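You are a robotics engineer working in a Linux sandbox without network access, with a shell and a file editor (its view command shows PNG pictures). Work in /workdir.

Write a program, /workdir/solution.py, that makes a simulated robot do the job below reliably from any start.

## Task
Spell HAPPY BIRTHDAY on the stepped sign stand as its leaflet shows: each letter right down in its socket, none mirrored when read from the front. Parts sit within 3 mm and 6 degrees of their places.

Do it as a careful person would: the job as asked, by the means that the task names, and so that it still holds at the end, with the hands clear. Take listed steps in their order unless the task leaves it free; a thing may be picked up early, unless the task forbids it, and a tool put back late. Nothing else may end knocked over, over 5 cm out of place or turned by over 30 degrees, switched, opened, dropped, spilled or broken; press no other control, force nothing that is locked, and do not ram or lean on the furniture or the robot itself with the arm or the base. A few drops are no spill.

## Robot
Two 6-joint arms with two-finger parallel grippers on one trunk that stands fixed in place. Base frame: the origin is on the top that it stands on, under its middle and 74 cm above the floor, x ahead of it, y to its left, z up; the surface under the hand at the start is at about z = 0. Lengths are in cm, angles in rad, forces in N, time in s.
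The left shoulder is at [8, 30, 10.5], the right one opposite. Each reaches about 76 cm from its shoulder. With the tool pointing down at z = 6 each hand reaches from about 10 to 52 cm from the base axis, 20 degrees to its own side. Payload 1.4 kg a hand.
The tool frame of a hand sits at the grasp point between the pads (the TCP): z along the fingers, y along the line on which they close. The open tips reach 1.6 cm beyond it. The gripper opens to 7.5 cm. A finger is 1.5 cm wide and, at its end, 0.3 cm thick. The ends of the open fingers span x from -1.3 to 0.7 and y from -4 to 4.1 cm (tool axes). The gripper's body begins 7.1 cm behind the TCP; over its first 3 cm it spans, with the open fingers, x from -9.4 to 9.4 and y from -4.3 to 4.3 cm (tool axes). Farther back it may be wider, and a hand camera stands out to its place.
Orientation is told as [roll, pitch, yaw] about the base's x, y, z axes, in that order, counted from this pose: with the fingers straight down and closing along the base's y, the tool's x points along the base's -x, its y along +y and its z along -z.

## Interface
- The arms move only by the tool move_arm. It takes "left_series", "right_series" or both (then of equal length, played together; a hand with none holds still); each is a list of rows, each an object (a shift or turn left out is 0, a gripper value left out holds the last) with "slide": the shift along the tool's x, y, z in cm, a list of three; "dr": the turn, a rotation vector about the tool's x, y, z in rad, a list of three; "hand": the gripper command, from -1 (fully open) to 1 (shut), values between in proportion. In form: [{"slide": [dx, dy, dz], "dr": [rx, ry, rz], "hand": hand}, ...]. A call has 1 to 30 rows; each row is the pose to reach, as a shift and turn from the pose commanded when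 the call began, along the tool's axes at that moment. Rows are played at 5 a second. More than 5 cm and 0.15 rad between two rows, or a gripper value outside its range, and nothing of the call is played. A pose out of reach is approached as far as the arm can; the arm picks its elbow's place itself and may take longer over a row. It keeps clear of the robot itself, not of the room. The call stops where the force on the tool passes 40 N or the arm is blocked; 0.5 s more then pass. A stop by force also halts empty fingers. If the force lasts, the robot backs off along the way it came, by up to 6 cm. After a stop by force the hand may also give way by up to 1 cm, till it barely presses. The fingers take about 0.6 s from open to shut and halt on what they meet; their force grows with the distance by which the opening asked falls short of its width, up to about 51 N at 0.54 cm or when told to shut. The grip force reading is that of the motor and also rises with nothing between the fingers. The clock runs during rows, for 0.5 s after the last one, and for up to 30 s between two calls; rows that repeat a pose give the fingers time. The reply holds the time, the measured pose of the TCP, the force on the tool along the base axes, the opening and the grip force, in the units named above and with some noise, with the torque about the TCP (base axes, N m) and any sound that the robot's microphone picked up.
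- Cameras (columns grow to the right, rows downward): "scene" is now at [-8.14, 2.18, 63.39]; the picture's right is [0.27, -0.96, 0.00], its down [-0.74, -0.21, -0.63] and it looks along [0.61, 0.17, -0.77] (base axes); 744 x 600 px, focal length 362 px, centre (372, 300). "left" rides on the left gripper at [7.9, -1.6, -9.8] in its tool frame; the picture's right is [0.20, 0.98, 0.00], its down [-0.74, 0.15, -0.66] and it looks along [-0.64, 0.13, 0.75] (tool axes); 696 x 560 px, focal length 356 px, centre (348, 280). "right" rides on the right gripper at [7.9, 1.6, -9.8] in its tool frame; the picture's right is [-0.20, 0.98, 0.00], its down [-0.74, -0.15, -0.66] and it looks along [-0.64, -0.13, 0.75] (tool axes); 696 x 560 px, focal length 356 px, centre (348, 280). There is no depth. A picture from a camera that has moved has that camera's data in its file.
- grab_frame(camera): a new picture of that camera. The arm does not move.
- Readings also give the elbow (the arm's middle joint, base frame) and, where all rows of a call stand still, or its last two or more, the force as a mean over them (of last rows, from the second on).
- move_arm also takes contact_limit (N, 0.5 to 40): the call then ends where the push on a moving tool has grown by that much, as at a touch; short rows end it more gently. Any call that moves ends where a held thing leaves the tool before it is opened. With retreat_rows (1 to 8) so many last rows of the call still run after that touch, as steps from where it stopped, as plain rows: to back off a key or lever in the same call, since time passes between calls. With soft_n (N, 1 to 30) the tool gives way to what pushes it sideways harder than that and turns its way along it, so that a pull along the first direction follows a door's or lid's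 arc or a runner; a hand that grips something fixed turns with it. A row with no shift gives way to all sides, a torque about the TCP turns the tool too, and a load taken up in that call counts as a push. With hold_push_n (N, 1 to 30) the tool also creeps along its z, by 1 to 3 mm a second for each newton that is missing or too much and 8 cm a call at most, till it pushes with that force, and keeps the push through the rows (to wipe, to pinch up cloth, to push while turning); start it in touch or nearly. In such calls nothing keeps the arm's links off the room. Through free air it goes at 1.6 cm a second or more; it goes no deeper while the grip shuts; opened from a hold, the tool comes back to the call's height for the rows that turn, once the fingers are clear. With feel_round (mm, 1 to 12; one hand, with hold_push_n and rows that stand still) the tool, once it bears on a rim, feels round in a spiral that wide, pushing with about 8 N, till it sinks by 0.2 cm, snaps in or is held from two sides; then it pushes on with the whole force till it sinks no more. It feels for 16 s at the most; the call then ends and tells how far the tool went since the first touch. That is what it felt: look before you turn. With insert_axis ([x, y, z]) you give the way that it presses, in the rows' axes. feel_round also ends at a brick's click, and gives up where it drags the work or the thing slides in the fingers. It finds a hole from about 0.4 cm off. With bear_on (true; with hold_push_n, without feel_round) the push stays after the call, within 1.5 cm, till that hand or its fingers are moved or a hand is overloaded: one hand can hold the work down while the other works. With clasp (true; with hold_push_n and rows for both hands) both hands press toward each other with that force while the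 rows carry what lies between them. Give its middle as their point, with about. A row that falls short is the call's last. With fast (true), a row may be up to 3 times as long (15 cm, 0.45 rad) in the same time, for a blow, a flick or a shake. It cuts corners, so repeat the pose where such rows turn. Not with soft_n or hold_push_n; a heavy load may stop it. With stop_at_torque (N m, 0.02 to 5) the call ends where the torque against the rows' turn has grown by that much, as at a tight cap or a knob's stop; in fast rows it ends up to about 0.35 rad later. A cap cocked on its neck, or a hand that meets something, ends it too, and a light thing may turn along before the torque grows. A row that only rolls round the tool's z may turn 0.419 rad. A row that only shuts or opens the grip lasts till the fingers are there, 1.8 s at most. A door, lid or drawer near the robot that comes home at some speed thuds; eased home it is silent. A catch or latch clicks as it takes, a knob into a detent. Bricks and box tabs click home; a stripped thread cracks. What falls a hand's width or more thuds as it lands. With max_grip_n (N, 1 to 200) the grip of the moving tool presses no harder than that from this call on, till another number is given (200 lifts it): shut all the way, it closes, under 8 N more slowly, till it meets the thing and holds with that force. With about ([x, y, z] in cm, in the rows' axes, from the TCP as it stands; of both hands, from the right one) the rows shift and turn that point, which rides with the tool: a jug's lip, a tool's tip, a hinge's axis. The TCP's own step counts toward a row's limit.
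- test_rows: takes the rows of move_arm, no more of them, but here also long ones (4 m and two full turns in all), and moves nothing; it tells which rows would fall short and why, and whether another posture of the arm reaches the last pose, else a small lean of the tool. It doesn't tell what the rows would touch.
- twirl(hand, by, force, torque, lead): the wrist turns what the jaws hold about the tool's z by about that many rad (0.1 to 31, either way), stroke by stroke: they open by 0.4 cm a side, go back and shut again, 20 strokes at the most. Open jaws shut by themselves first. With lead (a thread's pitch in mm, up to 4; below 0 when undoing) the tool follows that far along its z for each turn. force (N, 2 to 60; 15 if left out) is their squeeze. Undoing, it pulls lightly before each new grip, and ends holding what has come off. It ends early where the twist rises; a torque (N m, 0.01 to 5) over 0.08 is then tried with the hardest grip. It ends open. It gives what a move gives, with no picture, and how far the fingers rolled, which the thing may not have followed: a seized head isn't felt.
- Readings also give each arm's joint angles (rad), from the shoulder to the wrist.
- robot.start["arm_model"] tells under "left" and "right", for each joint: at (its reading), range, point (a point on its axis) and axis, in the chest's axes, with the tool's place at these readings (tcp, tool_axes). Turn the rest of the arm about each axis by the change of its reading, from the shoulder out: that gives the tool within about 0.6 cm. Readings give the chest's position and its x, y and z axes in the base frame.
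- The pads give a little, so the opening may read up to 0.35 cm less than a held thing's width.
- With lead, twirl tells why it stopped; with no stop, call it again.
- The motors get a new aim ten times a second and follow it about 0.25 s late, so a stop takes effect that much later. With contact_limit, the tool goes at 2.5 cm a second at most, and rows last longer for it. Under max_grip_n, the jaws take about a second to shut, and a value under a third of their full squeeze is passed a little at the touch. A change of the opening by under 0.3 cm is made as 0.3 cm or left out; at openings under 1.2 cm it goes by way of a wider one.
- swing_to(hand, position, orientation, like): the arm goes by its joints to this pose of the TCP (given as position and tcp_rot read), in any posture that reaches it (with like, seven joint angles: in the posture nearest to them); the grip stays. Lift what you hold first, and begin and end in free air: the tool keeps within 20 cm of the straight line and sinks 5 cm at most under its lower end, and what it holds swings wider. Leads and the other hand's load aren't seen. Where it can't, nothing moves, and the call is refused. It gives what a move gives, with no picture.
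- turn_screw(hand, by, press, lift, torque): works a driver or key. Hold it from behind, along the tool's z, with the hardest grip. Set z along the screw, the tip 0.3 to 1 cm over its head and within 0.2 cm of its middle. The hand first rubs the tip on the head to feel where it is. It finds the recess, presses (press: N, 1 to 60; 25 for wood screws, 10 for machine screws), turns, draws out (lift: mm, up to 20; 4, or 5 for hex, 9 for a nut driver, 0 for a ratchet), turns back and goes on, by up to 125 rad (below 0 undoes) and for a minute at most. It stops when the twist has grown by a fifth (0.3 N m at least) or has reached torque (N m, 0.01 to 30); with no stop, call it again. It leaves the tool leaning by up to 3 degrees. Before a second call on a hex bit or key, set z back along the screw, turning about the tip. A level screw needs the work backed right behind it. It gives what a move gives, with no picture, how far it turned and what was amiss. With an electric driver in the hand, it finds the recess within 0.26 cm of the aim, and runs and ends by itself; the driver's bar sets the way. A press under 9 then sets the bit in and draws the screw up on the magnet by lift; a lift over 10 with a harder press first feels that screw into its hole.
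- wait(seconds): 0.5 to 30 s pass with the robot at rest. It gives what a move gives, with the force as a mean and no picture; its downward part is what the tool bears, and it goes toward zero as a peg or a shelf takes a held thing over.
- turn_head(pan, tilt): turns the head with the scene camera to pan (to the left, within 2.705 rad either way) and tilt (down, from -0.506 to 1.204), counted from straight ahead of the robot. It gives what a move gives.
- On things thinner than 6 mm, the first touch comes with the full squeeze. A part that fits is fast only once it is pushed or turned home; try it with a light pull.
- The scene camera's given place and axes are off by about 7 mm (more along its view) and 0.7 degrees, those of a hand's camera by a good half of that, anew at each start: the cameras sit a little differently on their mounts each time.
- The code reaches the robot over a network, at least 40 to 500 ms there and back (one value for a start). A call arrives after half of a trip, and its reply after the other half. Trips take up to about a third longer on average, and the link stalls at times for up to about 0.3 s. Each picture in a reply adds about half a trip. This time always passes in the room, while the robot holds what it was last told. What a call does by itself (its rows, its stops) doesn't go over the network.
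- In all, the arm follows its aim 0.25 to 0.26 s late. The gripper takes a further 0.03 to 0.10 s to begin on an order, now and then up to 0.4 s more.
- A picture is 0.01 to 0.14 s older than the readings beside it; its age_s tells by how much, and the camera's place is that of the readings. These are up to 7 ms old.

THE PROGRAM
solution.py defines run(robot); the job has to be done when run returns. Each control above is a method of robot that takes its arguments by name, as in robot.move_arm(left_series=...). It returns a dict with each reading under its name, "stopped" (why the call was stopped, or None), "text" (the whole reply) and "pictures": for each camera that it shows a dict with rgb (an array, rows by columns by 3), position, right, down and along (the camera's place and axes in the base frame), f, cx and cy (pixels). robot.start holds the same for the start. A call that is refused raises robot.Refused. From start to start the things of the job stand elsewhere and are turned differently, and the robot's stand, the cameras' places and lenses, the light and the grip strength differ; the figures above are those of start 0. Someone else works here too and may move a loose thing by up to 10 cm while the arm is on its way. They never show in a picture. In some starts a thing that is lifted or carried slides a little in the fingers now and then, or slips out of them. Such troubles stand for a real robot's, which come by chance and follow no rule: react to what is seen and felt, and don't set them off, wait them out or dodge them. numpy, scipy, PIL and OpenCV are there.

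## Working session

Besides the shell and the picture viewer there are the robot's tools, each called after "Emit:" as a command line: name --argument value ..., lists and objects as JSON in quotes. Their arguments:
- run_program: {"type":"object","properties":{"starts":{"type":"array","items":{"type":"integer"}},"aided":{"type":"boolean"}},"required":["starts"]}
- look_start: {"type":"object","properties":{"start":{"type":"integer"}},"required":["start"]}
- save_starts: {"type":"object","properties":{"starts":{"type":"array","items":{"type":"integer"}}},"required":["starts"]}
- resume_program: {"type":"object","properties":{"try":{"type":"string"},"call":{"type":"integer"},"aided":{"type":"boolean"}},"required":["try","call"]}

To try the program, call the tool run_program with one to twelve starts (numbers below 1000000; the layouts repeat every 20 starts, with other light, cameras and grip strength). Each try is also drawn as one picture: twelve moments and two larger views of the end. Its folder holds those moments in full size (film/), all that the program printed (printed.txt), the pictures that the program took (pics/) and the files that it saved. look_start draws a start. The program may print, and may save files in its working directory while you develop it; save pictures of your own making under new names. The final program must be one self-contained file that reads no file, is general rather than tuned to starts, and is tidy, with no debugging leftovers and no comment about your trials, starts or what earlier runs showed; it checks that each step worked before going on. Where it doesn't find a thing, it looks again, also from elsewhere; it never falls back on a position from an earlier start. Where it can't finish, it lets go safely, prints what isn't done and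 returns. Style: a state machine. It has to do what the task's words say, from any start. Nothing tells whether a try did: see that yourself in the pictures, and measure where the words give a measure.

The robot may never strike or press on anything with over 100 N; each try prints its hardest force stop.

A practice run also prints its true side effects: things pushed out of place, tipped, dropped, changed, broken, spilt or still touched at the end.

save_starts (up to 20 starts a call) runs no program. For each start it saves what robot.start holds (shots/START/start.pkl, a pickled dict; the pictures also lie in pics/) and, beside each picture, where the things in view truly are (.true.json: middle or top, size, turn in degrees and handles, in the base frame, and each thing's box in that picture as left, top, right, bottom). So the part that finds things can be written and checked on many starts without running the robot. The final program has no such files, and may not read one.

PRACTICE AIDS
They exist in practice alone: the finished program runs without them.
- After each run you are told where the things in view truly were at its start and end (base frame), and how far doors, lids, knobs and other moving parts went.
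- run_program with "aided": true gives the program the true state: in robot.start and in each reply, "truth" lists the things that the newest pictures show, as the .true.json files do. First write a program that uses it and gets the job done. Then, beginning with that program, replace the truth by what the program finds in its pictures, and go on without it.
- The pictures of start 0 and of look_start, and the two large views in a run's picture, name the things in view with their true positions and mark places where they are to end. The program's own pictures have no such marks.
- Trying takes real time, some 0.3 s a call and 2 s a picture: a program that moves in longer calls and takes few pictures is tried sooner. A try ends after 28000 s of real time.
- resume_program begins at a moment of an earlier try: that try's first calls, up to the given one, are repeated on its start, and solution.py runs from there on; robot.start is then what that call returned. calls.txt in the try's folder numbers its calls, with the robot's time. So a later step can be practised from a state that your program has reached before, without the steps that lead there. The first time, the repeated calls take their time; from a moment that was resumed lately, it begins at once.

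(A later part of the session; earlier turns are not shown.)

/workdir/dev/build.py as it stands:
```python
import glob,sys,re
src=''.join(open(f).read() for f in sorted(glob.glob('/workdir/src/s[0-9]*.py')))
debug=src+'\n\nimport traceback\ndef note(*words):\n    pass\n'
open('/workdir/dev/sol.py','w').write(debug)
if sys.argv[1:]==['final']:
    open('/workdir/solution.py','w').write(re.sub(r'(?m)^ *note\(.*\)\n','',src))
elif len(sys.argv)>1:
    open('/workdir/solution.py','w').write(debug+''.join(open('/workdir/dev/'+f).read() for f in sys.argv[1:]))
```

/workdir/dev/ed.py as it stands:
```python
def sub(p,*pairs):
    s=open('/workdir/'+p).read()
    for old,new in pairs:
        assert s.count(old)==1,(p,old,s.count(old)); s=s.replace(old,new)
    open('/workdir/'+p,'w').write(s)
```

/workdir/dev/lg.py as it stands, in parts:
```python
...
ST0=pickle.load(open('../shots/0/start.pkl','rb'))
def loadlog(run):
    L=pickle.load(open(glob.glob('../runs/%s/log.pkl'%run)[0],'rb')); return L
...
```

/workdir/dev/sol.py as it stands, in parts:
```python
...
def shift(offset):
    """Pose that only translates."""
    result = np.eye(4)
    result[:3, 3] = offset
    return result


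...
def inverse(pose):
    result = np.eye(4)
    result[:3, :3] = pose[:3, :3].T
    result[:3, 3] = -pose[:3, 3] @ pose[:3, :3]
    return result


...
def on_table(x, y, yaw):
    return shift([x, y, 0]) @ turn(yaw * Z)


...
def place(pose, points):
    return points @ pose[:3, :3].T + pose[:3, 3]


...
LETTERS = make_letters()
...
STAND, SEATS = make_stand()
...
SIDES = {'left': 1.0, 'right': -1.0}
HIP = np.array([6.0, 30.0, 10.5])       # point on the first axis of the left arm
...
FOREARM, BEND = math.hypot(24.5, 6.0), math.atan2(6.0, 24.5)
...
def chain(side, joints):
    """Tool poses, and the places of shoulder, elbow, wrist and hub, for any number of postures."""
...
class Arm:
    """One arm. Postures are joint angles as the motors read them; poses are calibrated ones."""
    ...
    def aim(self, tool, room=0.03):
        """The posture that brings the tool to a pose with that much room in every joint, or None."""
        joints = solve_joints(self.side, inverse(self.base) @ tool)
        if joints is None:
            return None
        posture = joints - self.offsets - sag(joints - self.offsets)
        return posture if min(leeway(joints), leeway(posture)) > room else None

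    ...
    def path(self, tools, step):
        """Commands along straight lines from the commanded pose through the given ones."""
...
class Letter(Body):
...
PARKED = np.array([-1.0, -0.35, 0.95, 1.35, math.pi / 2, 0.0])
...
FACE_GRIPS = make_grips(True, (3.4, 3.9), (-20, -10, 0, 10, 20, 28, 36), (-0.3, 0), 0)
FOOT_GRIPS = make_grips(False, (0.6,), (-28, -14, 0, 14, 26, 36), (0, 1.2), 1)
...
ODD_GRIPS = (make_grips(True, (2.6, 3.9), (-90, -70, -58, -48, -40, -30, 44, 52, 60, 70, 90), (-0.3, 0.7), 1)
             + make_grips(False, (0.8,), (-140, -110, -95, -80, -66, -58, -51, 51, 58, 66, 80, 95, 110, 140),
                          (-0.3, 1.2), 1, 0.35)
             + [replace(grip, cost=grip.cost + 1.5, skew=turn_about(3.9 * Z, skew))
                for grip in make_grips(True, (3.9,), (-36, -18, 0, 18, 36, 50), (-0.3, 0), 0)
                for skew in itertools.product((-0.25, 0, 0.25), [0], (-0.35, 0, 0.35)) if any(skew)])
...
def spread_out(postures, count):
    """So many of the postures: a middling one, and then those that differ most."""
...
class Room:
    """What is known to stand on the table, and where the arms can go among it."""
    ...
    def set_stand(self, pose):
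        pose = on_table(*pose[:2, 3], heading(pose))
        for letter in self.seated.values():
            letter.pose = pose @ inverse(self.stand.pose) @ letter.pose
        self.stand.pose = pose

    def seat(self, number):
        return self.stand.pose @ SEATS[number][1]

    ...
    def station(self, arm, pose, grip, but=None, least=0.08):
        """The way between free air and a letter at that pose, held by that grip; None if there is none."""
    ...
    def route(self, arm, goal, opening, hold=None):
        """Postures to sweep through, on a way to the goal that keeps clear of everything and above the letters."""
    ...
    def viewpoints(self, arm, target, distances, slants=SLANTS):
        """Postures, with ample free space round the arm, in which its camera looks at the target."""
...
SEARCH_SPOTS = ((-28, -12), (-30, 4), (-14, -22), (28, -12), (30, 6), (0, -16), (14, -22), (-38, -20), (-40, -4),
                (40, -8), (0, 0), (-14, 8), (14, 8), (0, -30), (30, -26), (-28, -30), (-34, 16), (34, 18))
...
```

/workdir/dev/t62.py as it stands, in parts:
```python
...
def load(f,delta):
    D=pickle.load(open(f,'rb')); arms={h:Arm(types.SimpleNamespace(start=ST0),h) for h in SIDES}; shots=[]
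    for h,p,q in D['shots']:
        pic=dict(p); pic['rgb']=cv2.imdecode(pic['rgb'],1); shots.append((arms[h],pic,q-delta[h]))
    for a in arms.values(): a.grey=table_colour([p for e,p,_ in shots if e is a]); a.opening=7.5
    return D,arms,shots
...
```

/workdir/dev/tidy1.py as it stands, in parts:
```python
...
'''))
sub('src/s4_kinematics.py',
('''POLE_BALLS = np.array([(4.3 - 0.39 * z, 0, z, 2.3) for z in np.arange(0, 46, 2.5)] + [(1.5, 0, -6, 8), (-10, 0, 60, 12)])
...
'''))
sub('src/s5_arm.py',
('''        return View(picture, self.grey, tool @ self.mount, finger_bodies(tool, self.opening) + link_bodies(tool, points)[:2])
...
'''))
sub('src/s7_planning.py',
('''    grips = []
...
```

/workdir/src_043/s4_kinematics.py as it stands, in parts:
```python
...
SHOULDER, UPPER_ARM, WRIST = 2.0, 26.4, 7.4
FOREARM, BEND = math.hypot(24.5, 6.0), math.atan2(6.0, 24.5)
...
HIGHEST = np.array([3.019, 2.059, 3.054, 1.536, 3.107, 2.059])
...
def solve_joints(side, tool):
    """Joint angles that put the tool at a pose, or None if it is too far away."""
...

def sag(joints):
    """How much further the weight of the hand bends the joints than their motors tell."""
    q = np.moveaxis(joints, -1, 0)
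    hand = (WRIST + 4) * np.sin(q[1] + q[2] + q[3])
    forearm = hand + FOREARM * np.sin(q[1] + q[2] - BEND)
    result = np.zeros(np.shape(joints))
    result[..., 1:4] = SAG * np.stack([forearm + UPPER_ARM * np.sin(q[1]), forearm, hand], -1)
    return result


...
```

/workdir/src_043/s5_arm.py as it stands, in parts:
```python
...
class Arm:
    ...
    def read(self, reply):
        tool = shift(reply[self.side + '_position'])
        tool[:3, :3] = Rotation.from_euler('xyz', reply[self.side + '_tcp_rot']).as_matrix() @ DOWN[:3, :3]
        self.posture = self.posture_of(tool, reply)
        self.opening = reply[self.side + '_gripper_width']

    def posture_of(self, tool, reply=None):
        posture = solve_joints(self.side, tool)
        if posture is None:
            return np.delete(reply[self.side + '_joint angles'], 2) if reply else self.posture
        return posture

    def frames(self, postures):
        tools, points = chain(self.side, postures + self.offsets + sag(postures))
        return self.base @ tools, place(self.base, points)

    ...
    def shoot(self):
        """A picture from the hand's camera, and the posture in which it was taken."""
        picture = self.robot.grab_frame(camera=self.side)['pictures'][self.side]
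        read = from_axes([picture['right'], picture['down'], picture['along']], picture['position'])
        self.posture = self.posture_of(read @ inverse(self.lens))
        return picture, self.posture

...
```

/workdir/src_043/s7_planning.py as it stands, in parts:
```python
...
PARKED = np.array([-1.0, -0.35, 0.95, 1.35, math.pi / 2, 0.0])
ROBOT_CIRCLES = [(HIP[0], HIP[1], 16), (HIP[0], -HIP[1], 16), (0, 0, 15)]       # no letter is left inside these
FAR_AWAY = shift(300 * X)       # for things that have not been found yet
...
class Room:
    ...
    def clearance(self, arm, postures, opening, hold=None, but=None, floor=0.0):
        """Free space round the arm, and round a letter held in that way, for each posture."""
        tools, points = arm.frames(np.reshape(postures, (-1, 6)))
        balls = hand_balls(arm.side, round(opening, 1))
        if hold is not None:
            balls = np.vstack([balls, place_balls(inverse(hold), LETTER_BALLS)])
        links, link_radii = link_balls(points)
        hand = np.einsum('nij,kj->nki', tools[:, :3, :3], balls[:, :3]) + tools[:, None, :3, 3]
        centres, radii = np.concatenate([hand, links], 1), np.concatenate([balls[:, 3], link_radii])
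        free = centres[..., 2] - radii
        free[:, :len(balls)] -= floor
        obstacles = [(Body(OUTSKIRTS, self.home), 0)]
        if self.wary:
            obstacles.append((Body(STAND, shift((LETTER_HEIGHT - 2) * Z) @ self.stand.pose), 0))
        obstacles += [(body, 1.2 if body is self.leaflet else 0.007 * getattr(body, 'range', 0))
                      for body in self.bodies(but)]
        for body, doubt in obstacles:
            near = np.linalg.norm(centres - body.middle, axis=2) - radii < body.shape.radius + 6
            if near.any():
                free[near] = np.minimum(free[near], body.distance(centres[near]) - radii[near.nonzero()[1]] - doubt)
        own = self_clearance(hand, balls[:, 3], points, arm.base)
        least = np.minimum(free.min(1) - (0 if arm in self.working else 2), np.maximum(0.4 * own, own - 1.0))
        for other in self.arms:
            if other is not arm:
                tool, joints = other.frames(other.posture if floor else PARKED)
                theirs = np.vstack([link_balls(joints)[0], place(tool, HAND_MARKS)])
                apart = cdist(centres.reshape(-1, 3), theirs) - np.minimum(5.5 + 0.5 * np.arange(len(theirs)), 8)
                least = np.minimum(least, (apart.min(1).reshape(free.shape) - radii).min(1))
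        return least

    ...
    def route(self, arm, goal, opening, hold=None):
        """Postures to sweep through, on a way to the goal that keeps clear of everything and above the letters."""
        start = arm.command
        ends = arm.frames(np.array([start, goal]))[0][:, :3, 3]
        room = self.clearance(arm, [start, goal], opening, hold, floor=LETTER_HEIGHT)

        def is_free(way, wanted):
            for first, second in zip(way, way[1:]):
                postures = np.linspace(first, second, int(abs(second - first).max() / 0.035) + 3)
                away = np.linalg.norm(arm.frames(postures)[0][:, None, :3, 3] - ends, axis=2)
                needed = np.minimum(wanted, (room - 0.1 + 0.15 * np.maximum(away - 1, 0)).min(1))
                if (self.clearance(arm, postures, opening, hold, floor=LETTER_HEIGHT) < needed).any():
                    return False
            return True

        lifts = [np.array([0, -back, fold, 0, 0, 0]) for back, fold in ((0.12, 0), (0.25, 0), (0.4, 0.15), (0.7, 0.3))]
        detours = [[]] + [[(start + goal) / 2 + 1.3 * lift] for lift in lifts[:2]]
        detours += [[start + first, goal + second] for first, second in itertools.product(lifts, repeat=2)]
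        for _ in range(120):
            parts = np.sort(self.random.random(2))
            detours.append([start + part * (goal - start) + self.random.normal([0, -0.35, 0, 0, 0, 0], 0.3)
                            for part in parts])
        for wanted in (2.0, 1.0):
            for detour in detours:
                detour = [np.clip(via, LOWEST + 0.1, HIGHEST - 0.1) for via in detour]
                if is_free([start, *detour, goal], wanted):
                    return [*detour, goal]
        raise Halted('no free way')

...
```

Emit:
run_program --starts '[2014,2015,2016,2017,2018,2019]'

```text
start 2014: the program ran to its end; ended at 1010 s after 568 calls; force stops 0; side effects: none; picture: runs/046_start2014/film.png
truly, at the start (base frame, cm): birthday sign stand middle [37.8, 18.3, 3.4], turned -87.0 degrees; capital h sign letter middle [23.9, 0.4, 2.5], turned -75.0 degrees; capital a sign letter middle [29.0, 48.1, 2.5], turned 86.0 degrees; capital p sign letter middle [40.0, -6.6, 2.5], turned -101.0 degrees; capital p sign letter middle [44.1, 40.5, 2.5], turned -72.0 degrees; capital y sign letter middle [24.0, 27.9, 2.5], turned -149.0 degrees; capital b sign letter middle [31.6, -6.9, 2.5], turned -75.0 degrees; capital i sign letter middle [31.4, 41.1, 2.5], turned 96.0 degrees; capital r sign letter middle [26.1, 15.8, 2.5], turned -163.0 degrees; capital t sign letter middle [21.9, 6.7, 2.5], turned -144.0 degrees; capital h sign letter middle [32.2, -15.2, 2.5], turned -58.0 degrees; capital d sign letter middle [20.1, 36.6, 2.5], turned 119.0 degrees; capital a sign letter middle [24.0, -14.0, 2.5], turned -29.0 degrees; capital y sign letter middle [37.7, 45.1, 2.5], turned -59.0 degrees; screen panel middle [42.0,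 -27.0, 2.0], turned -90.0 degrees; eraser bar middle [33.0, -27.0, 2.8], turned 0.0 degrees
truly, at the end (base frame, cm): birthday sign stand middle [37.8, 18.3, 3.4], turned -87.0 degrees; capital h sign letter middle [40.7, 26.5, 8.5], turned -87.0 degrees; capital a sign letter middle [40.8, 22.5, 8.5], turned -87.0 degrees; capital p sign letter middle [41.3, 14.5, 8.5], turned -87.0 degrees; capital p sign letter middle [41.0, 18.5, 8.5], turned -87.0 degrees; capital y sign letter middle [35.9, 4.2, 3.9], turned 93.0 degrees; capital b sign letter middle [34.6, 32.2, 3.9], turned -87.0 degrees; capital i sign letter middle [34.8, 28.2, 3.9], turned 93.0 degrees; capital r sign letter middle [35.0, 24.2, 3.9], turned -87.0 degrees; capital t sign letter middle [35.2, 20.2, 3.9], turned 93.0 degrees; capital h sign letter middle [35.4, 16.2, 3.9], turned -87.0 degrees; capital d sign letter middle [35.5, 12.2, 3.9], turned -87.0 degrees; capital a sign letter middle [35.7, 8.2, 3.9], turned 92.0 degrees; capital y sign letter middle [41.5, 10.5, 8.5], turned -87.0 degrees
HAPPY BIRTHDAY stands on the sign.

start 2015: the program ran to its end; ended at 1062 s after 592 calls; force stops 0; side effects: none; picture: runs/046_start2015/film.png
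truly, at the start (base frame, cm): birthday sign stand middle [41.0, 8.4, 3.4], turned -92.0 degrees; capital h sign letter middle [29.0, -9.2, 2.5], turned -104.0 degrees; capital a sign letter middle [19.1, 26.1, 2.5], turned 48.0 degrees; capital p sign letter middle [41.7, -11.8, 2.5], turned 173.0 degrees; capital p sign letter middle [41.6, 33.2, 2.5], turned 130.0 degrees; capital y sign letter middle [24.4, 13.1, 2.5], turned -9.0 degrees; capital b sign letter middle [34.4, -17.1, 2.5], turned -20.0 degrees; capital i sign letter middle [32.7, 32.9, 2.5], turned 129.0 degrees; capital r sign letter middle [31.4, 0.8, 2.5], turned -103.0 degrees; capital t sign letter middle [19.9, 3.9, 2.5], turned -104.0 degrees; capital h sign letter middle [44.3, -23.9, 2.5], turned -113.0 degrees; capital d sign letter middle [29.4, 23.5, 2.5], turned 38.0 degrees; capital a sign letter middle [24.2, -8.0, 2.5], turned -94.0 degrees; capital y sign letter middle [42.4, 38.9, 2.5], turned 56.0 degrees; screen panel middle [42.0, -37.0, 2.0], turned -90.0 degrees; eraser bar middle [33.0, -37.0, 2.8], turned 0.0 degrees
truly, at the end (base frame, cm): birthday sign stand middle [40.0, 12.0, 3.4], turned -93.0 degrees; capital h sign letter middle [43.7, 19.8, 8.5], turned -92.0 degrees; capital a sign letter middle [37.0, 2.1, 3.9], turned -93.0 degrees; capital p sign letter middle [43.1, 7.9, 8.5], turned -93.0 degrees; capital p sign letter middle [43.3, 11.8, 8.5], turned -93.0 degrees; capital y sign letter middle [42.9, 3.8, 8.5], turned 87.0 degrees; capital b sign letter middle [38.2, 26.1, 3.9], turned -93.0 degrees; capital i sign letter middle [38.0, 22.1, 3.9], turned -92.0 degrees; capital r sign letter middle [37.8, 18.1, 3.9], turned -92.0 degrees; capital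 t sign letter middle [37.6, 14.1, 3.9], turned -93.0 degrees; capital h sign letter middle [37.4, 10.1, 3.9], turned -93.0 degrees; capital d sign letter middle [37.2, 6.1, 3.9], turned -93.0 degrees; capital a sign letter middle [43.5, 15.8, 8.5], turned -93.0 degrees; capital y sign letter middle [36.9, -1.9, 3.9], turned -93.0 degrees
HAPPY BIRTHDAY stands on the sign.

start 2016: the program ran to its end; ended at 985 s after 583 calls; force stops 0; side effects: none; picture: runs/046_start2016/film.png
truly, at the start (base frame, cm): birthday sign stand middle [40.8, 13.0, 3.4], turned -91.0 degrees; capital h sign letter middle [30.1, -10.6, 2.5], turned -96.0 degrees; capital a sign letter middle [25.6, 37.6, 2.5], turned 56.0 degrees; capital p sign letter middle [34.5, -17.7, 2.5], turned 88.0 degrees; capital p sign letter middle [50.8, 35.9, 2.5], turned -31.0 degrees; capital y sign letter middle [22.2, 22.9, 2.5], turned -177.0 degrees; capital b sign letter middle [37.1, -8.3, 2.5], turned -96.0 degrees; capital i sign letter middle [34.5, 33.7, 2.5], turned 121.0 degrees; capital r sign letter middle [25.0, 12.1, 2.5], turned 130.0 degrees; capital t sign letter middle [31.0, -2.9, 2.5], turned -96.0 degrees; capital h sign letter middle [46.8, -19.3, 2.5], turned -89.0 degrees; capital d sign letter middle [22.6, 32.0, 2.5], turned 12.0 degrees; capital a sign letter middle [23.0, -12.1, 2.5], turned -179.0 degrees; capital y sign letter middle [36.7, 43.4, 2.5], turned -44.0 degrees; screen panel middle [42.0, -32.0, 2.0], turned -90.0 degrees; eraser bar middle [33.0, -32.0, 2.8], turned 0.0 degrees
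truly, at the end (base frame, cm): birthday sign stand middle [40.8, 13.0, 3.4], turned -91.0 degrees; capital h sign letter middle [44.2, 20.9, 8.5], turned -91.0 degrees; capital a sign letter middle [44.2, 16.9, 8.5], turned -91.0 degrees; capital p sign letter middle [44.0, 8.9, 8.5], turned -91.0 degrees; capital p sign letter middle [44.1, 12.9, 8.5], turned -91.0 degrees; capital y sign letter middle [38.0, -1.0, 3.9], turned 89.0 degrees; capital b sign letter middle [38.6, 27.0, 3.9], turned -91.0 degrees; capital i sign letter middle [38.5, 23.0, 3.9], turned -91.0 degrees; capital r sign letter middle [38.4, 19.0, 3.9], turned -92.0 degrees; capital t sign letter middle [38.3, 15.1, 3.9], turned -91.0 degrees; capital h sign letter middle [38.2, 11.0, 3.9], turned 88.0 degrees; capital d sign letter middle [38.2, 7.1, 3.9], turned -91.0 degrees; capital a sign letter middle [38.1, 3.1, 3.9], turned -92.0 degrees; capital y sign letter middle [43.9, 4.9, 8.5], turned -91.0 degrees
HAPPY BIRTHDAY stands on the sign.

start 2017: the program ran to its end; ended at 82 s after 38 calls; force stops 0; side effects: none; picture: runs/046_start2017/film.png
truly, at the start (base frame, cm): birthday sign stand middle [42.4, 13.2, 3.4], turned -91.0 degrees; capital h sign letter middle [17.4, 4.9, 2.5], turned -54.0 degrees; capital a sign letter middle [22.4, 35.0, 2.5], turned 68.0 degrees; capital p sign letter middle [40.2, -15.6, 2.5], turned -64.0 degrees; capital p sign letter middle [44.6, 36.5, 2.5], turned -44.0 degrees; capital y sign letter middle [33.1, 25.4, 2.5], turned 80.0 degrees; capital b sign letter middle [39.7, -8.9, 2.5], turned -123.0 degrees; capital i sign letter middle [36.3, 36.4, 2.5], turned 113.0 degrees; capital r sign letter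 middle [30.5, 11.3, 2.5], turned 162.0 degrees; capital t sign letter middle [27.7, 2.5, 2.5], turned 152.0 degrees; capital h sign letter middle [43.0, -21.3, 2.5], turned -96.0 degrees; capital d sign letter middle [19.5, 18.4, 2.5], turned 68.0 degrees; capital a sign letter middle [31.3, -5.6, 2.5], turned 143.0 degrees; capital y sign letter middle [45.5, 42.9, 2.5], turned 71.0 degrees; eraser bar middle [38.0, -32.0, 2.8], turned 0.0 degrees; parts rest middle [40.0, -32.0, 1.0], turned -90.0 degrees
truly, at the end (base frame, cm): birthday sign stand middle [42.4, 13.2, 3.4], turned -91.0 degrees; capital h sign letter middle [17.4, 4.9, 2.5], turned -54.0 degrees; capital a sign letter middle [22.4, 35.0, 2.5], turned 68.0 degrees; capital p sign letter middle [40.2, -15.6, 2.5], turned -64.0 degrees; capital p sign letter middle [44.6, 36.5, 2.5], turned -44.0 degrees; capital y sign letter middle [33.1, 25.4, 2.5], turned 80.0 degrees; capital b sign letter middle [39.7, -8.9, 2.5], turned -123.0 degrees; capital i sign letter middle [36.3, 36.4, 2.5], turned 113.0 degrees; capital r sign letter middle [30.5, 11.3, 2.5], turned 162.0 degrees; capital t sign letter middle [27.7, 2.5, 2.5], turned 152.0 degrees; capital h sign letter middle [43.0, -21.3, 2.5], turned -96.0 degrees; capital d sign letter middle [19.5, 18.4, 2.5], turned 68.0 degrees; capital a sign letter middle [31.3, -5.6, 2.5], turned 143.0 degrees
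Not done. Not in their sockets: H (place 1), A (place 2), P (place 3), P (place 4), Y (place 5), B (place 6), I (place 7), R (place 8), T (place 9), H (place 10), D (place 11), A (place 12), Y (place 13)
Last trouble: no free way

start 2018: the program ran to its end; ended at 1043 s after 626 calls; force stops 0; side effects: none; picture: runs/046_start2018/film.png
truly, at the start (base frame, cm): birthday sign stand middle [42.1, 20.3, 3.4], turned -92.0 degrees; capital h sign letter middle [20.9, 6.9, 2.5], turned -69.0 degrees; capital a sign letter middle [33.9, 50.1, 2.5], turned 92.0 degrees; capital p sign letter middle [44.2, -3.8, 2.5], turned 168.0 degrees; capital p sign letter middle [43.8, 44.4, 2.5], turned -94.0 degrees; capital y sign letter middle [26.4, 31.2, 2.5], turned 23.0 degrees; capital b sign letter middle [27.4, 9.7, 2.5], turned -72.0 degrees; capital i sign letter middle [38.4, 43.9, 2.5], turned 86.0 degrees; capital r sign letter middle [26.0, 19.7, 2.5], turned -1.0 degrees; capital t sign letter middle [32.0, 10.1, 2.5], turned -7.0 degrees; capital h sign letter middle [47.4, -9.7, 2.5], turned 157.0 degrees; capital d sign letter middle [25.9, 26.4, 2.5], turned 156.0 degrees; capital a sign letter middle [37.9, -10.4, 2.5], turned 179.0 degrees; eraser bar middle [38.0, -22.0, 2.8], turned 0.0 degrees; parts rest middle [40.0, -22.0, 1.0], turned -90.0 degrees; screen panel middle [47.0, -22.0, 2.0], turned -90.0 degrees
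truly, at the end (base frame, cm): birthday sign stand middle [42.1, 20.3, 3.4], turned -92.0 degrees; capital h sign letter middle [45.7, 28.2, 8.5], turned -92.0 degrees; capital a sign letter middle [45.5, 24.2, 8.5], turned -92.0 degrees; capital p sign letter middle [45.2, 16.2, 8.5], turned -92.0 degrees; capital p sign letter middle [45.4, 20.2, 8.5], turned -92.0 degrees; capital y sign letter middle [39.0, 6.4, 3.9], turned -92.0 degrees; capital b sign letter middle [40.2, 34.4, 3.9], turned -92.0 degrees; capital i sign letter middle [40.0, 30.4, 3.9], turned 88.0 degrees; capital r sign letter middle [39.9, 26.4, 3.9], turned -92.0 degrees; capital t sign letter middle [39.7, 22.4, 3.9], turned 88.0 degrees; capital h sign letter middle [39.5, 18.4, 3.9], turned 87.0 degrees; capital d sign letter middle [39.3, 14.5, 3.9], turned -92.0 degrees; capital a sign letter middle [39.2, 10.4, 3.9], turned -92.0 degrees; capital y sign letter middle [45.0, 12.2, 8.5], turned -93.0 degrees
HAPPY BIRTHDAY stands on the sign.

start 2019: the program ran to its end; ended at 1015 s after 607 calls; force stops 0; side effects: none; picture: runs/046_start2019/film.png
truly, at the start (base frame, cm): birthday sign stand middle [43.5, 23.2, 3.4], turned -94.0 degrees; capital h sign letter middle [32.8, 1.5, 2.5], turned -44.0 degrees; capital a sign letter middle [31.0, 45.6, 2.5], turned -66.0 degrees; capital p sign letter middle [41.9, -6.2, 2.5], turned -159.0 degrees; capital p sign letter middle [49.7, 44.7, 2.5], turned -49.0 degrees; capital y sign letter middle [30.0, 30.8, 2.5], turned 17.0 degrees; capital b sign letter middle [42.7, -0.8, 2.5], turned -133.0 degrees; capital i sign letter middle [42.5, 45.8, 2.5], turned 83.0 degrees; capital r sign letter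 middle [27.0, 19.9, 2.5], turned -60.0 degrees; capital t sign letter middle [24.5, 14.5, 2.5], turned -112.0 degrees; capital h sign letter middle [41.4, -11.0, 2.5], turned -81.0 degrees; capital d sign letter middle [23.8, 39.4, 2.5], turned -55.0 degrees; capital a sign letter middle [31.6, 6.9, 2.5], turned 148.0 degrees; capital y sign letter middle [45.4, 52.3, 2.5], turned -83.0 degrees; eraser bar middle [38.0, -22.0, 2.8], turned 0.0 degrees; parts rest middle [40.0, -22.0, 1.0], turned -90.0 degrees
truly, at the end (base frame, cm): birthday sign stand middle [43.5, 23.2, 3.4], turned -94.0 degrees; capital h sign letter middle [47.3, 31.0, 8.5], turned 87.0 degrees; capital a sign letter middle [47.0, 27.0, 8.5], turned -94.0 degrees; capital p sign letter middle [46.5, 19.0, 8.5], turned -94.0 degrees; capital p sign letter middle [46.8, 23.0, 8.5], turned -94.0 degrees; capital y sign letter middle [40.1, 9.4, 3.9], turned -93.0 degrees; capital b sign letter middle [41.9, 37.3, 3.9], turned -94.0 degrees; capital i sign letter middle [41.6, 33.3, 3.9], turned 87.0 degrees; capital r sign letter middle [41.4, 29.3, 3.9], turned -93.0 degrees; capital t sign letter middle [41.1, 25.3, 3.9], turned -94.0 degrees; capital h sign letter middle [40.9, 21.4, 3.9], turned -93.0 degrees; capital d sign letter middle [40.6, 17.3, 3.9], turned -94.0 degrees; capital a sign letter middle [40.4, 13.4, 3.9], turned -93.0 degrees; capital y sign letter middle [46.3, 15.0, 8.5], turned 87.0 degrees
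HAPPY BIRTHDAY stands on the sign.
```

```bash
cd /workdir; cut -c1-160 runs/046_start2017/calls.txt; ls runs/046_start2017/pics
```

```text
1 0.8 s swing_to
2 4.9 s move_arm
3 8.1 s move_arm
4 8.9 s swing_to
5 13.1 s move_arm
6 16.3 s move_arm
7 16.4 s grab_frame
8 18.5 s grab_frame
9 23.7 s move_arm
10 23.9 s grab_frame
11 24.1 s grab_frame
12 28.9 s move_arm
13 29.0 s grab_frame
14 29.2 s grab_frame
15 34.2 s move_arm
16 34.3 s grab_frame
17 34.5 s grab_frame
18 38.5 s move_arm
19 38.6 s grab_frame
20 38.8 s grab_frame
21 42.6 s move_arm
22 42.7 s grab_frame
23 43.0 s grab_frame
24 47.2 s move_arm
25 51.6 s move_arm
26 56.1 s move_arm
27 57.7 s move_arm
28 57.8 s grab_frame
29 58.8 s swing_to
30 61.3 s grab_frame
31 64.1 s grab_frame
32 66.7 s grab_frame
33 69.2 s grab_frame
34 71.7 s grab_frame
35 74.3 s grab_frame
36 76.9 s grab_frame
37 79.5 s grab_frame
38 82.0 s grab_frame
000_left.json
000_left.png
000_right.json
000_right.png
000_scene.json
000_scene.png
009_scene.json
009_scene.png
010_scene.json
010_scene.png
013_left.json
013_left.png
014_scene.json
014_scene.png
016_left.json
016_left.png
017_scene.json
017_scene.png
019_left.json
019_left.png
021_scene.json
021_scene.png
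023_left.json
023_left.png
024_scene.json
024_scene.png
026_left.json
026_left.png
027_scene.json
027_scene.png
034_scene.json
034_scene.png
036_scene.json
036_scene.png
037_scene.json
037_scene.png
038_scene.json
038_scene.png
039_scene.json
039_scene.png
040_scene.json
040_scene.png
041_scene.json
041_scene.png
042_scene.json
042_scene.png
043_scene.json
043_scene.png
044_scene.json
044_scene.png
```

View /workdir/runs/046_start2017/film.png

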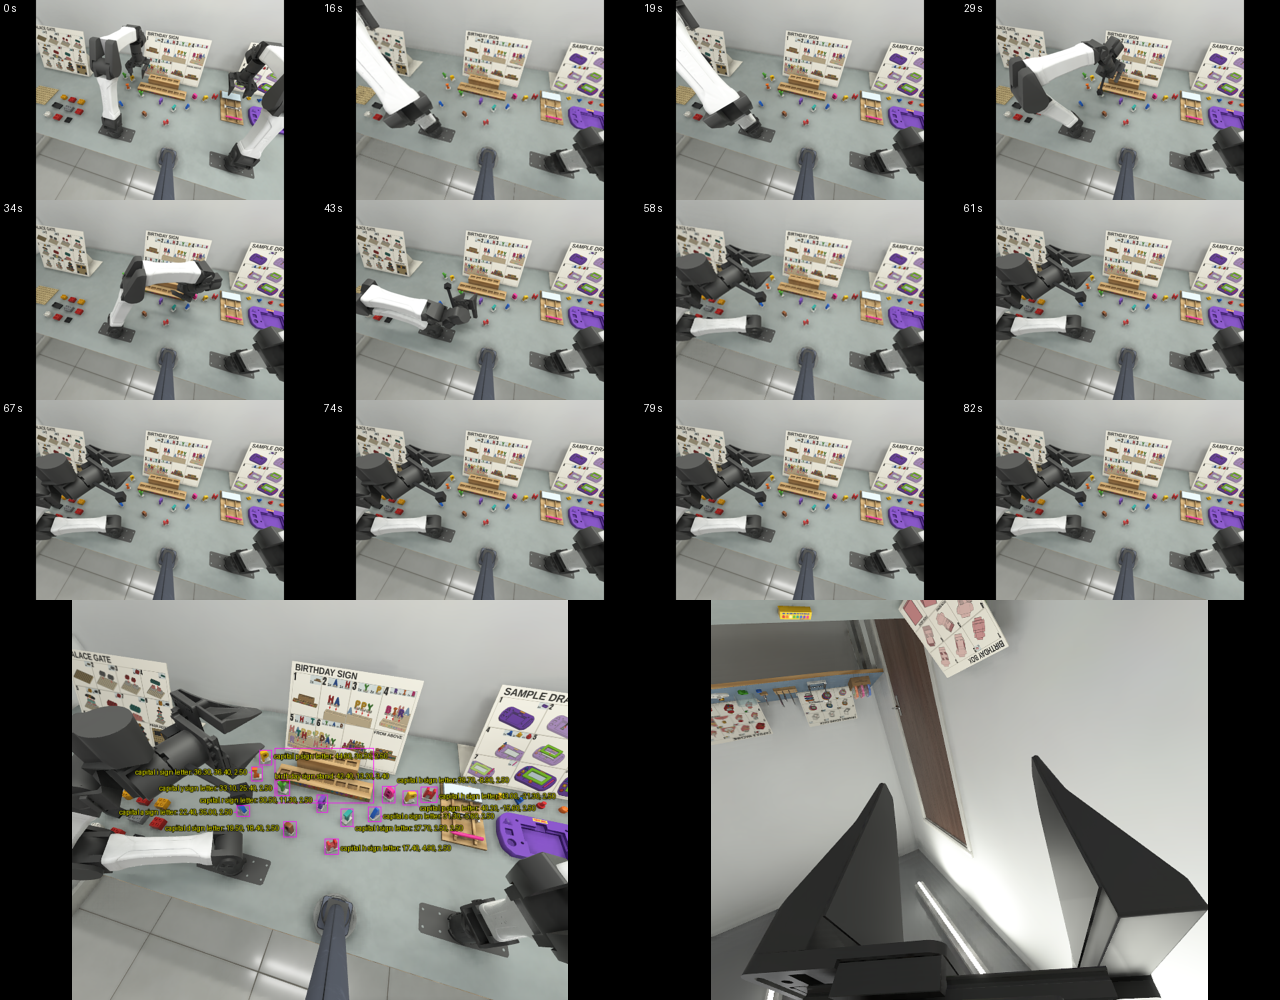

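```bash
cd /workdir/dev; cat dbg.py main.py; cp ../solution.py final_046.py; python build.py dbg.py main.py
```

```text
import pickle, time, traceback
np.set_printoptions(precision=3, suppress=True, linewidth=200)
LOG = []
class Tap:
    def __init__(s, robot):
        s.r = robot; s.start = robot.start; s.Refused = robot.Refused; s.n = 0; s.truth = None; s.last = robot.start
    def __getattr__(s, name):
        f = getattr(s.r, name)
        def g(**kw):
            r = f(**kw); s.n += 1
            if r.get('truth'): s.truth = r['truth']
            if name != 'grab_frame': s.last = r
            if r['stopped'] and 'it sank' not in r['stopped'] or any('out of reach' in k for k in r) or 'sound' in r['text'] or 'thud' in r['text']: note('STOP', name, r['stopped'], [x for x in r['text'].split('\n') if 'sound' in x or 'thud' in x], [(k, r[k]) for k in r if 'out of reach' in k])
            return r
        return g
TAP = [None]; NOTES = open('notes.txt', 'w')
def note(*words):
    print('[%d]' % TAP[0].n, *[round(float(w), 3) if isinstance(w, (float, np.floating)) else w for w in words], file=NOTES, flush=True)
def SEEN(job, seat):
    arm = job.errand.arm; view = arm.look(); hold = find_hold(view, job.errand.letter, arm.tool(), job.held.hold, job.room.bodies(), True)
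    view.screens.append(Letter(job.errand.letter.shape, arm.tool() @ inverse(hold)))
    note('  seen', twist_between(job.stand_in(view, job.errand.seat) @ job.errand.target, arm.tool() @ inverse(hold)))
_make = Arm.shoot
def make_view(self):
    v = _make(self); job = JOB[0]; picture = v[0]
    LOG.append(dict(n=TAP[0].n, side=self.side, pic={k: (cv2.imencode('.png', x, [cv2.IMWRITE_PNG_COMPRESSION, 1])[1] if k == 'rgb' else x) for k, x in picture.items()}, grey=self.grey, errors=self.errors, posture=self.posture, opening=self.opening,
                    stand=job.room.stand.pose, leaflet=job.room.leaflet.pose, seated=list(job.room.seated), loose=[(l.kind, l.pose) for l in job.room.loose], hold=job.held and job.held.hold, state=STATE[0] or state_name(),
                    errand=job.errand and (job.errand.letter.kind, job.errand.arm.side, job.errand.grip.hold, job.errand.target, job.errand.seat, job.errand.letter.pose), truth=TAP[0].truth))
    return v
Arm.shoot = make_view
def state_name():
    import sys
    f = sys._getframe(); names = []
    while f: names.append(f.f_code.co_name); f = f.f_back
    return names[names.index('run') - 1]
JOB = [None]; STATE = ['']
def debug_run(robot, cls):
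    TAP[0] = Tap(robot); job = JOB[0] = cls(TAP[0])
    try:
        job.run()
    except Exception:
        print(traceback.format_exc())
    pickle.dump(LOG, open('log.pkl', 'wb'))
    print('calls', TAP[0].n, 'pictures', len(LOG), 'cpu', round(time.process_time()), 'MB', __import__('resource').getrusage(0).ru_maxrss // 1024, __import__('resource').getrlimit(9))

def run(robot):
    debug_run(robot, Job)
```

Emit:
run_program --starts '[2017]'

```text
start 2017: the program ran to its end; ended at 83 s after 38 calls; force stops 0; side effects: none; picture: runs/047_start2017/film.png
truly, at the start (base frame, cm): birthday sign stand middle [42.4, 13.2, 3.4], turned -91.0 degrees; capital h sign letter middle [17.4, 4.9, 2.5], turned -54.0 degrees; capital a sign letter middle [22.4, 35.0, 2.5], turned 68.0 degrees; capital p sign letter middle [40.2, -15.6, 2.5], turned -64.0 degrees; capital p sign letter middle [44.6, 36.5, 2.5], turned -44.0 degrees; capital y sign letter middle [33.1, 25.4, 2.5], turned 80.0 degrees; capital b sign letter middle [39.7, -8.9, 2.5], turned -123.0 degrees; capital i sign letter middle [36.3, 36.4, 2.5], turned 113.0 degrees; capital r sign letter middle [30.5, 11.3, 2.5], turned 162.0 degrees; capital t sign letter middle [27.7, 2.5, 2.5], turned 152.0 degrees; capital h sign letter middle [43.0, -21.3, 2.5], turned -96.0 degrees; capital d sign letter middle [19.5, 18.4, 2.5], turned 68.0 degrees; capital a sign letter middle [31.3, -5.6, 2.5], turned 143.0 degrees; capital y sign letter middle [45.5, 42.9, 2.5], turned 71.0 degrees; eraser bar middle [38.0, -32.0, 2.8], turned 0.0 degrees; parts rest middle [40.0, -32.0, 1.0], turned -90.0 degrees
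truly, at the end (base frame, cm): birthday sign stand middle [42.4, 13.2, 3.4], turned -91.0 degrees; capital h sign letter middle [17.4, 4.9, 2.5], turned -54.0 degrees; capital a sign letter middle [22.4, 35.0, 2.5], turned 68.0 degrees; capital p sign letter middle [40.2, -15.6, 2.5], turned -64.0 degrees; capital p sign letter middle [44.6, 36.5, 2.5], turned -44.0 degrees; capital y sign letter middle [33.1, 25.4, 2.5], turned 80.0 degrees; capital b sign letter middle [39.7, -8.9, 2.5], turned -123.0 degrees; capital i sign letter middle [36.3, 36.4, 2.5], turned 113.0 degrees; capital r sign letter middle [30.5, 11.3, 2.5], turned 162.0 degrees; capital t sign letter middle [27.7, 2.5, 2.5], turned 152.0 degrees; capital h sign letter middle [43.0, -21.3, 2.5], turned -96.0 degrees; capital d sign letter middle [19.5, 18.4, 2.5], turned 68.0 degrees; capital a sign letter middle [31.3, -5.6, 2.5], turned 143.0 degrees
Not done. Not in their sockets: H (place 1), A (place 2), P (place 3), P (place 4), Y (place 5), B (place 6), I (place 7), R (place 8), T (place 9), H (place 10), D (place 11), A (place 12), Y (place 13)
Last trouble: no free way
calls 38 pictures 5 cpu 71 MB 184 (-1, -1)
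```

```bash
cd /workdir/dev; cut -c1-400 ../runs/047_start2017/notes.txt; python - <<'E'
from lg import *
for l in loadlog('047_start2017'): print(l['n'],l['side'],l['posture'], chain('left',l['posture'])[1][3])
E
```

```text
[7] locate 572 0.908 [-257.393   13.928   -0.139    0.002   -0.003   -1.594]
[8]   confirm 630 571 469
[8]   head 630 0.906 0.008
[11]   confirm 630 573 470
[11]   head 630 0.91 0.003
[14]   confirm 387 352 343
[14]   head 387 0.91 0.003
[17]   confirm 2 1 2
[17]   head 2 0.5 0.0
[17]   head found None
[20]   confirm 397 345 313
[20]   head 397 0.869 0.01
[23]   confirm 517 478 424
[23]   head 517 0.925 0.007
[27] STOP move_arm None [] [('left hand out of reach, approached as far as the arm can', "row 5 (row 5: the arm can't take that pose from this posture; short by 0.4 cm and 0.017 rad)")]
[28]   confirm 499 462 408
[28]   head 499 0.926 0.004
[30]   confirm 499 464 406
[30]   head 499 0.93 0.008
[31]   confirm 499 458 404
[31]   head 499 0.918 0.006
[32]   confirm 499 464 406
[32]   head 499 0.93 0.008
[33]   confirm 499 464 405
[33]   head 499 0.93 0.008
[34]   confirm 499 461 407
[34]   head 499 0.924 0.006
[35]   confirm 499 464 403
[35]   head 499 0.93 0.008
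[36]   confirm 499 462 406
[36]   head 499 0.926 0.007
[37]   confirm 499 461 403
[37]   head 499 0.924 0.006
[38]   confirm 499 464 408
[38]   head 499 0.93 0.008
[38] halted in calibrate Halted('no free way') 
[38] halted in locate Halted('no free way') 
[38] halted in locate Halted('no free way') 
[38] halted in locate Halted('no free way') 
[38] halted in locate Halted('no free way') 
[38] halted in locate Halted('no free way') 
[38] halted in locate Halted('no free way') 
[38] halted in locate Halted('no free way') 
[38] halted in finish Halted('no free way') 
[38] halted in finish Halted('no free way') 
[38] halted in finish Halted('no free way') 
[38] halted in finish Halted('no free way') 
[38] halted in finish Halted('no free way') 
[38] halted in finish Halted('no free way') 
[38] halted in finish Halted('no free way') 
[38] halted in finish Halted('no free way') 
[38] halted in finish Halted('no free way') 
[38] halted in finish Halted('no free way') 
10 left [-0.657 -0.108  1.965  1.275  0.643  0.027] [25.347 44.913 28.189]
13 left [ 0.486 -0.187  1.891  0.91   1.827  0.214] [28.896 17.896 32.73 ]
16 left [ 1.06   0.502  1.248  1.39   2.237 -0.6  ] [25.492 -4.813 27.751]
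19 left [ 0.69   0.2    1.404  1.312  1.661 -1.846] [31.902  8.624 34.35 ]
22 left [ 1.453 -0.88   2.809  0.504  2.563 -1.905] [ 7.355 18.563 18.72 ]
```

```bash
cd /workdir/dev; cat > t83.py <<'E'
# routes between calibration views: how near to singular postures do they come?
from lg import *
import json,time
rng=np.random.default_rng(int(sys.argv[2]) if len(sys.argv)>2 else 0)
def ahead(side,q):
    q=np.atleast_2d(q); hub=chain(side,q)[1][:,3]-HIP*[1,SIDES[side],1]
    return hub[:,0]*np.cos(q[:,0])-SIDES[side]*hub[:,1]*np.sin(q[:,0])
R=[];fail=0;V=[]
for trial in range(int(sys.argv[1])):
    arms=[Arm(types.SimpleNamespace(start=ST0),h) for h in SIDES]; room=Room(arms)
    for a in arms: a.posture=a.command=PARKED
    pose=on_table(rng.uniform(35,46),rng.uniform(-1,25),math.radians(rng.uniform(-99,-84)))
    room.set_stand(pose); room.home=pose; room.leaflet.pose=pose@shift(9.2*Y)
    for arm in arms:
        chosen=spread_out(np.vstack([room.viewpoints(arm,place(pose,np.array([s,0,4])),(26,34)) for s in (-5,5)]),8)
        V.append(len(chosen))
        while chosen is not None:
            if chosen: goal=chosen.pop(int(np.linalg.norm(chosen-arm.posture,axis=1).argmin()))
            else: goal,chosen=PARKED,None
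            try: way=[arm.posture]+room.route(arm,goal,7.5)
            except Halted: fail+=1; print('no way',arm.side,arm.posture,goal); continue
            Q=np.vstack([np.linspace(a,b,40) for a,b in zip(way,way[1:])])
            R.append((ahead(arm.side,Q).min(),ahead(arm.side,goal)[0],np.sin(Q[:,4]).min(),(Q[:,2]-BEND).min(),Q[:,1].min(),len(way)-2))
            arm.posture=arm.command=goal
R=np.array(R); print(len(R),'routes, failed',fail,'views',min(V))
for k,n in enumerate(('hub on way','hub at goal','sin wrist','elbow','shoulder')): print(n,np.sort(R[:,k])[:12].round(2),np.percentile(R[:,k],[1,5,25]).round(2))
print('vias',np.bincount(R[:,5].astype(int)))
E
python build.py; time python t83.py 60
```

```text
1080 routes, failed 0 views 8
hub on way [-8.6  -7.99 -7.42 -7.4  -5.89 -5.89 -5.89 -5.89 -4.25 -3.53 -3.36 -2.8 ] [-2.92  7.2   8.7 ]
hub at goal [5.32 5.56 6.45 6.65 6.84 7.18 7.2  7.3  7.5  7.8  8.04 8.12] [ 8.11  8.7  17.9 ]
sin wrist [0.13 0.13 0.16 0.33 0.35 0.35 0.35 0.35 0.35 0.35 0.35 0.35] [0.35 0.43 0.6 ]
elbow [0.13 0.13 0.16 0.16 0.2  0.2  0.21 0.21 0.22 0.22 0.22 0.22] [0.22 0.32 0.71]
shoulder [-1.44 -1.44 -1.44 -1.44 -1.44 -1.41 -1.37 -1.31 -1.3  -1.26 -1.26 -1.25] [-1.25 -1.03 -0.51]
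vias [802 229  49]
real	0m37.270s
user	0m36.706s
sys	0m0.140s
```

```bash
cd /workdir/dev; cat > t84.py <<'E'
from ed import sub
sub('src/s4_kinematics.py',('''def sag(joints):
''','''def outreach(joints):
    """How far the hub lies ahead of the first axis. On that axis, the tool's pose does not settle the joints."""
    shoulder, elbow, wrist = np.cumsum(np.moveaxis(joints, -1, 0)[1:4], axis=0)
    return SHOULDER + UPPER_ARM * np.sin(shoulder) + FOREARM * np.sin(elbow - BEND) + WRIST * np.sin(wrist)


def sag(joints):
'''))
sub('src/s5_arm.py',('''        self.posture = self.posture_of(tool, reply)
''','''        self.posture = self.posture_of(tool, np.delete(reply[self.side + '_joint angles'], 2))
'''),('''    def posture_of(self, tool, reply=None):
        posture = solve_joints(self.side, tool)
        if posture is None:
            return np.delete(reply[self.side + '_joint angles'], 2) if reply else self.posture
        return posture
''','''    def posture_of(self, tool, rough):
        """The joint angles for a pose of the tool, where they agree with the rough ones; else those."""
        posture = solve_joints(self.side, tool)
        return posture if posture is not None and abs(posture - rough).max() < 0.2 else rough
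'''),('''self.posture_of(read @ inverse(self.lens))''','''self.posture_of(read @ inverse(self.lens), self.posture)'''))
sub('src/s7_planning.py',('''        tools, points = arm.frames(np.reshape(postures, (-1, 6)))
''','''        postures = np.reshape(postures, (-1, 6))
        tools, points = arm.frames(postures)
'''),('''        least = np.minimum(free.min(1) - (0 if arm in self.working else 2), np.maximum(0.4 * own, own - 1.0))
''','''        least = np.min([free.min(1) - (0 if arm in self.working else 2), np.maximum(0.4 * own, own - 1.0),
                        outreach(postures) - 4], axis=0)
'''),('LOWEST + 0.1, HIGHEST - 0.1','LOWEST + 0.2, HIGHEST - 0.2'))
E
python t84.py; python build.py; time python t83.py 150; python - <<'E'
from lg import *
import os
D=[]
for d in glob.glob('../shots/*/start.pkl')[:40]:
    st=pickle.load(open(d,'rb'))
    for h in SIDES:
        a=Arm(types.SimpleNamespace(start=st),h); D.append(a.posture-np.delete(st[h+'_joint angles'],2))
print(abs(np.array(D)).max(0), outreach(PARKED), outreach(np.linspace(a.posture,PARKED,20)).min())
E
```

```text
no way left [-0.112 -0.765  2.13   1.237  1.083 -1.91 ] [-0.033 -1.102  2.717  0.621  1.228  1.345]
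no way left [ 1.576 -0.512  2.306  1.346  2.488 -1.768] [-1.048 -0.757  2.359  1.363  0.644  0.25 ]
no way left [-0.109 -0.758  2.129  1.23   1.084 -1.908] [-0.032 -1.09   2.717  0.609  1.229  1.346]
2697 routes, failed 3 views 8
hub on way [4.71 5.58 5.61 5.87 6.   6.06 6.07 6.13 6.15 6.25 6.38 6.51] [7.46 8.7  8.94]
hub at goal [7.11 7.18 7.2  7.3  7.3  7.5  7.53 7.65 7.67 7.8  7.81 8.04] [ 8.7   8.7  17.75]
sin wrist [0.23 0.23 0.23 0.32 0.33 0.34 0.35 0.35 0.35 0.35 0.35 0.35] [0.35 0.42 0.6 ]
elbow [0.13 0.13 0.14 0.14 0.14 0.14 0.14 0.14 0.16 0.16 0.16 0.16] [0.21 0.37 0.71]
shoulder [-1.34 -1.34 -1.34 -1.34 -1.34 -1.34 -1.33 -1.26 -1.23 -1.23 -1.22 -1.22] [-1.17 -0.99 -0.5 ]
vias [2018  551  128]
[0.002 0.002 0.003 0.003 0.002 0.002] 8.703526682925013 8.703526682925013
real	1m54.959s
user	1m53.876s
sys	0m0.164s
```

```bash
cd /workdir/dev; cat > t85.py <<'E'
from ed import sub
sub('src/s7_planning.py',('''        for _ in range(120):
''','''        detours += [[np.r_[end[0], aloft, end[4:]] for end in (start, goal)] for aloft in ALOFT]
        for _ in range(120):
'''),('''ROBOT_CIRCLES = ''','''ALOFT = ((-0.4, 1.7, 1.0), (-0.2, 1.2, 1.2), PARKED[1:4])       # shoulder, elbow and wrist with the hand held high
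ROBOT_CIRCLES = '''))
E
python t85.py; python build.py; sed -i 's/len(way)-2))/len(way)-2+(len(way)==4 and not (way[1][0]==way[0][0] and way[2][0]==goal[0]))))/' t83.py; time python t83.py 150
```

```text
2700 routes, failed 0 views 8
hub on way [7.11 7.11 7.18 7.18 7.2  7.2  7.3  7.3  7.3  7.3  7.5  7.5 ] [8.06 8.7  9.27]
hub at goal [7.11 7.18 7.2  7.3  7.3  7.5  7.53 7.65 7.67 7.8  7.81 8.04] [ 8.7   8.7  17.71]
sin wrist [0.35 0.35 0.35 0.35 0.35 0.35 0.35 0.35 0.35 0.35 0.35 0.35] [0.35 0.42 0.6 ]
elbow [0.13 0.13 0.14 0.14 0.14 0.14 0.14 0.14 0.16 0.16 0.16 0.16] [0.21 0.38 0.71]
shoulder [-1.23 -1.23 -1.22 -1.22 -1.22 -1.21 -1.21 -1.21 -1.21 -1.2  -1.19 -1.19] [-1.15 -0.97 -0.49]
vias [2019  553  128]
real	1m35.860s
user	1m35.263s
sys	0m0.157s
```

```bash
cd /workdir/dev; cat > t86.py <<'E'
# routes between any two kinds of postures that the job uses
from lg import *
import json,time,os
rng=np.random.default_rng(int(sys.argv[2]) if len(sys.argv)>2 else 0)
R=[];fail=0
runs=[r for r in sorted(glob.glob('../runs/04[23]_*')+glob.glob('../runs/033_*')) if os.path.exists(r+'/log.pkl')]
for run in runs[:int(sys.argv[1])]:
    L=pickle.load(open(run+'/log.pkl','rb')); P=[l for l in L if l['state']=='pick']; l=P[rng.integers(len(P))]
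    arms=[Arm(types.SimpleNamespace(start=ST0),h) for h in SIDES]; room=Room(arms); room.working=arms
    for a in arms: a.posture=a.command=PARKED
    room.set_stand(l['stand']); room.home=l['stand']; room.leaflet.pose=l['leaflet']
    room.loose=[Letter(LETTERS[k],p,k,range=25) for k,p in l['loose']]
    room.seated={n:Letter(LETTERS[SEATS[n][0]],room.seat(n),SEATS[n][0],range=20) for n in l['seated']}
    del L,P
    for arm in arms:
        G=[];V=[PARKED]*30
        for letter in room.loose:
            for g in FACE_GRIPS+FOOT_GRIPS+ODD_GRIPS[::7]:
                if s:=room.station(arm,letter.pose@g.skew,g,letter): G.append((arm.aim(s.gate),g))
        for n in range(13):
            if n not in room.seated:
                for g in FACE_GRIPS:
                    if s:=room.station(arm,room.seat(n),g): G.append((arm.aim(s.gate),g))
        for x,y in SEARCH_SPOTS[::2]:
            v=room.viewpoints(arm,place(room.home,np.array([x,y,2.5])),(22,34))
            if len(v): V+=list(v[rng.integers(len(v),size=10)])
        for k in range(120):
            kind=k%3
            pick=lambda pool:pool[rng.integers(len(pool))]
            a,g=pick(G); b=pick([x for x in G if x[1] is g])[0] if kind==0 else pick(V)
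            if kind==2: a=pick(V)
            if rng.random()<.5: a,b=b,a
            arm.posture=arm.command=a
            try: way=[a]+room.route(arm,b,g.width if kind==0 else 7.5,g.hold if kind==0 else None)
            except Halted: fail+=1; print('no way',kind,arm.side,a,b); continue
            Q=np.vstack([np.linspace(a,b,40) for a,b in zip(way,way[1:])])
            R.append((outreach(Q).min(),np.sin(Q[:,4]).min(),(Q[:,2]-BEND).min(),Q[:,1].min(),len(way)-2+(len(way)==4 and not (abs(way[1][0]-way[0][0])+abs(way[2][0]-b[0])<1e-9))))
        arm.posture=arm.command=PARKED
R=np.array(R); print(len(R),'routes, failed',fail)
for k,n in enumerate(('hub on way','sin wrist','elbow','shoulder')): print(n,np.sort(R[:,k])[:12].round(2),np.percentile(R[:,k],[1,5,25]).round(2))
print('vias',np.bincount(R[:,4].astype(int)))
E
time python t86.py 16
```

```text
no way 1 right [1.3   0.734 0.915 1.022 1.764 0.376] [ 2.293 -0.1    2.181  1.412  2.025 -0.673]
3839 routes, failed 1
hub on way [8.21 8.21 8.47 8.47 8.55 8.7  8.7  8.7  8.7  8.7  8.7  8.7 ] [8.7 8.7 8.7]
sin wrist [0.35 0.35 0.35 0.35 0.35 0.35 0.35 0.35 0.35 0.35 0.37 0.42] [0.43 0.66 0.87]
elbow [0.06 0.06 0.11 0.12 0.12 0.12 0.12 0.13 0.13 0.14 0.14 0.14] [0.22 0.37 0.71]
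shoulder [-1.1  -1.1  -1.06 -1.04 -1.03 -1.01 -1.01 -0.98 -0.96 -0.96 -0.88 -0.88] [-0.77 -0.52 -0.35]
vias [2604  930  295   10]
real	3m11.457s
user	3m9.379s
sys	0m0.807s
```

```bash
cd /workdir/dev; python build.py dbg.py main.py; python lint.py | grep -v "undefined top" | head
```

```text
unused globals ['SEEN', 'run']
unused attr last 2214
unused attr last 2220
unused local SEEN {'seat'}
line 1277
line 1661
line 1819
line 1995
line 2221
line 2226
```

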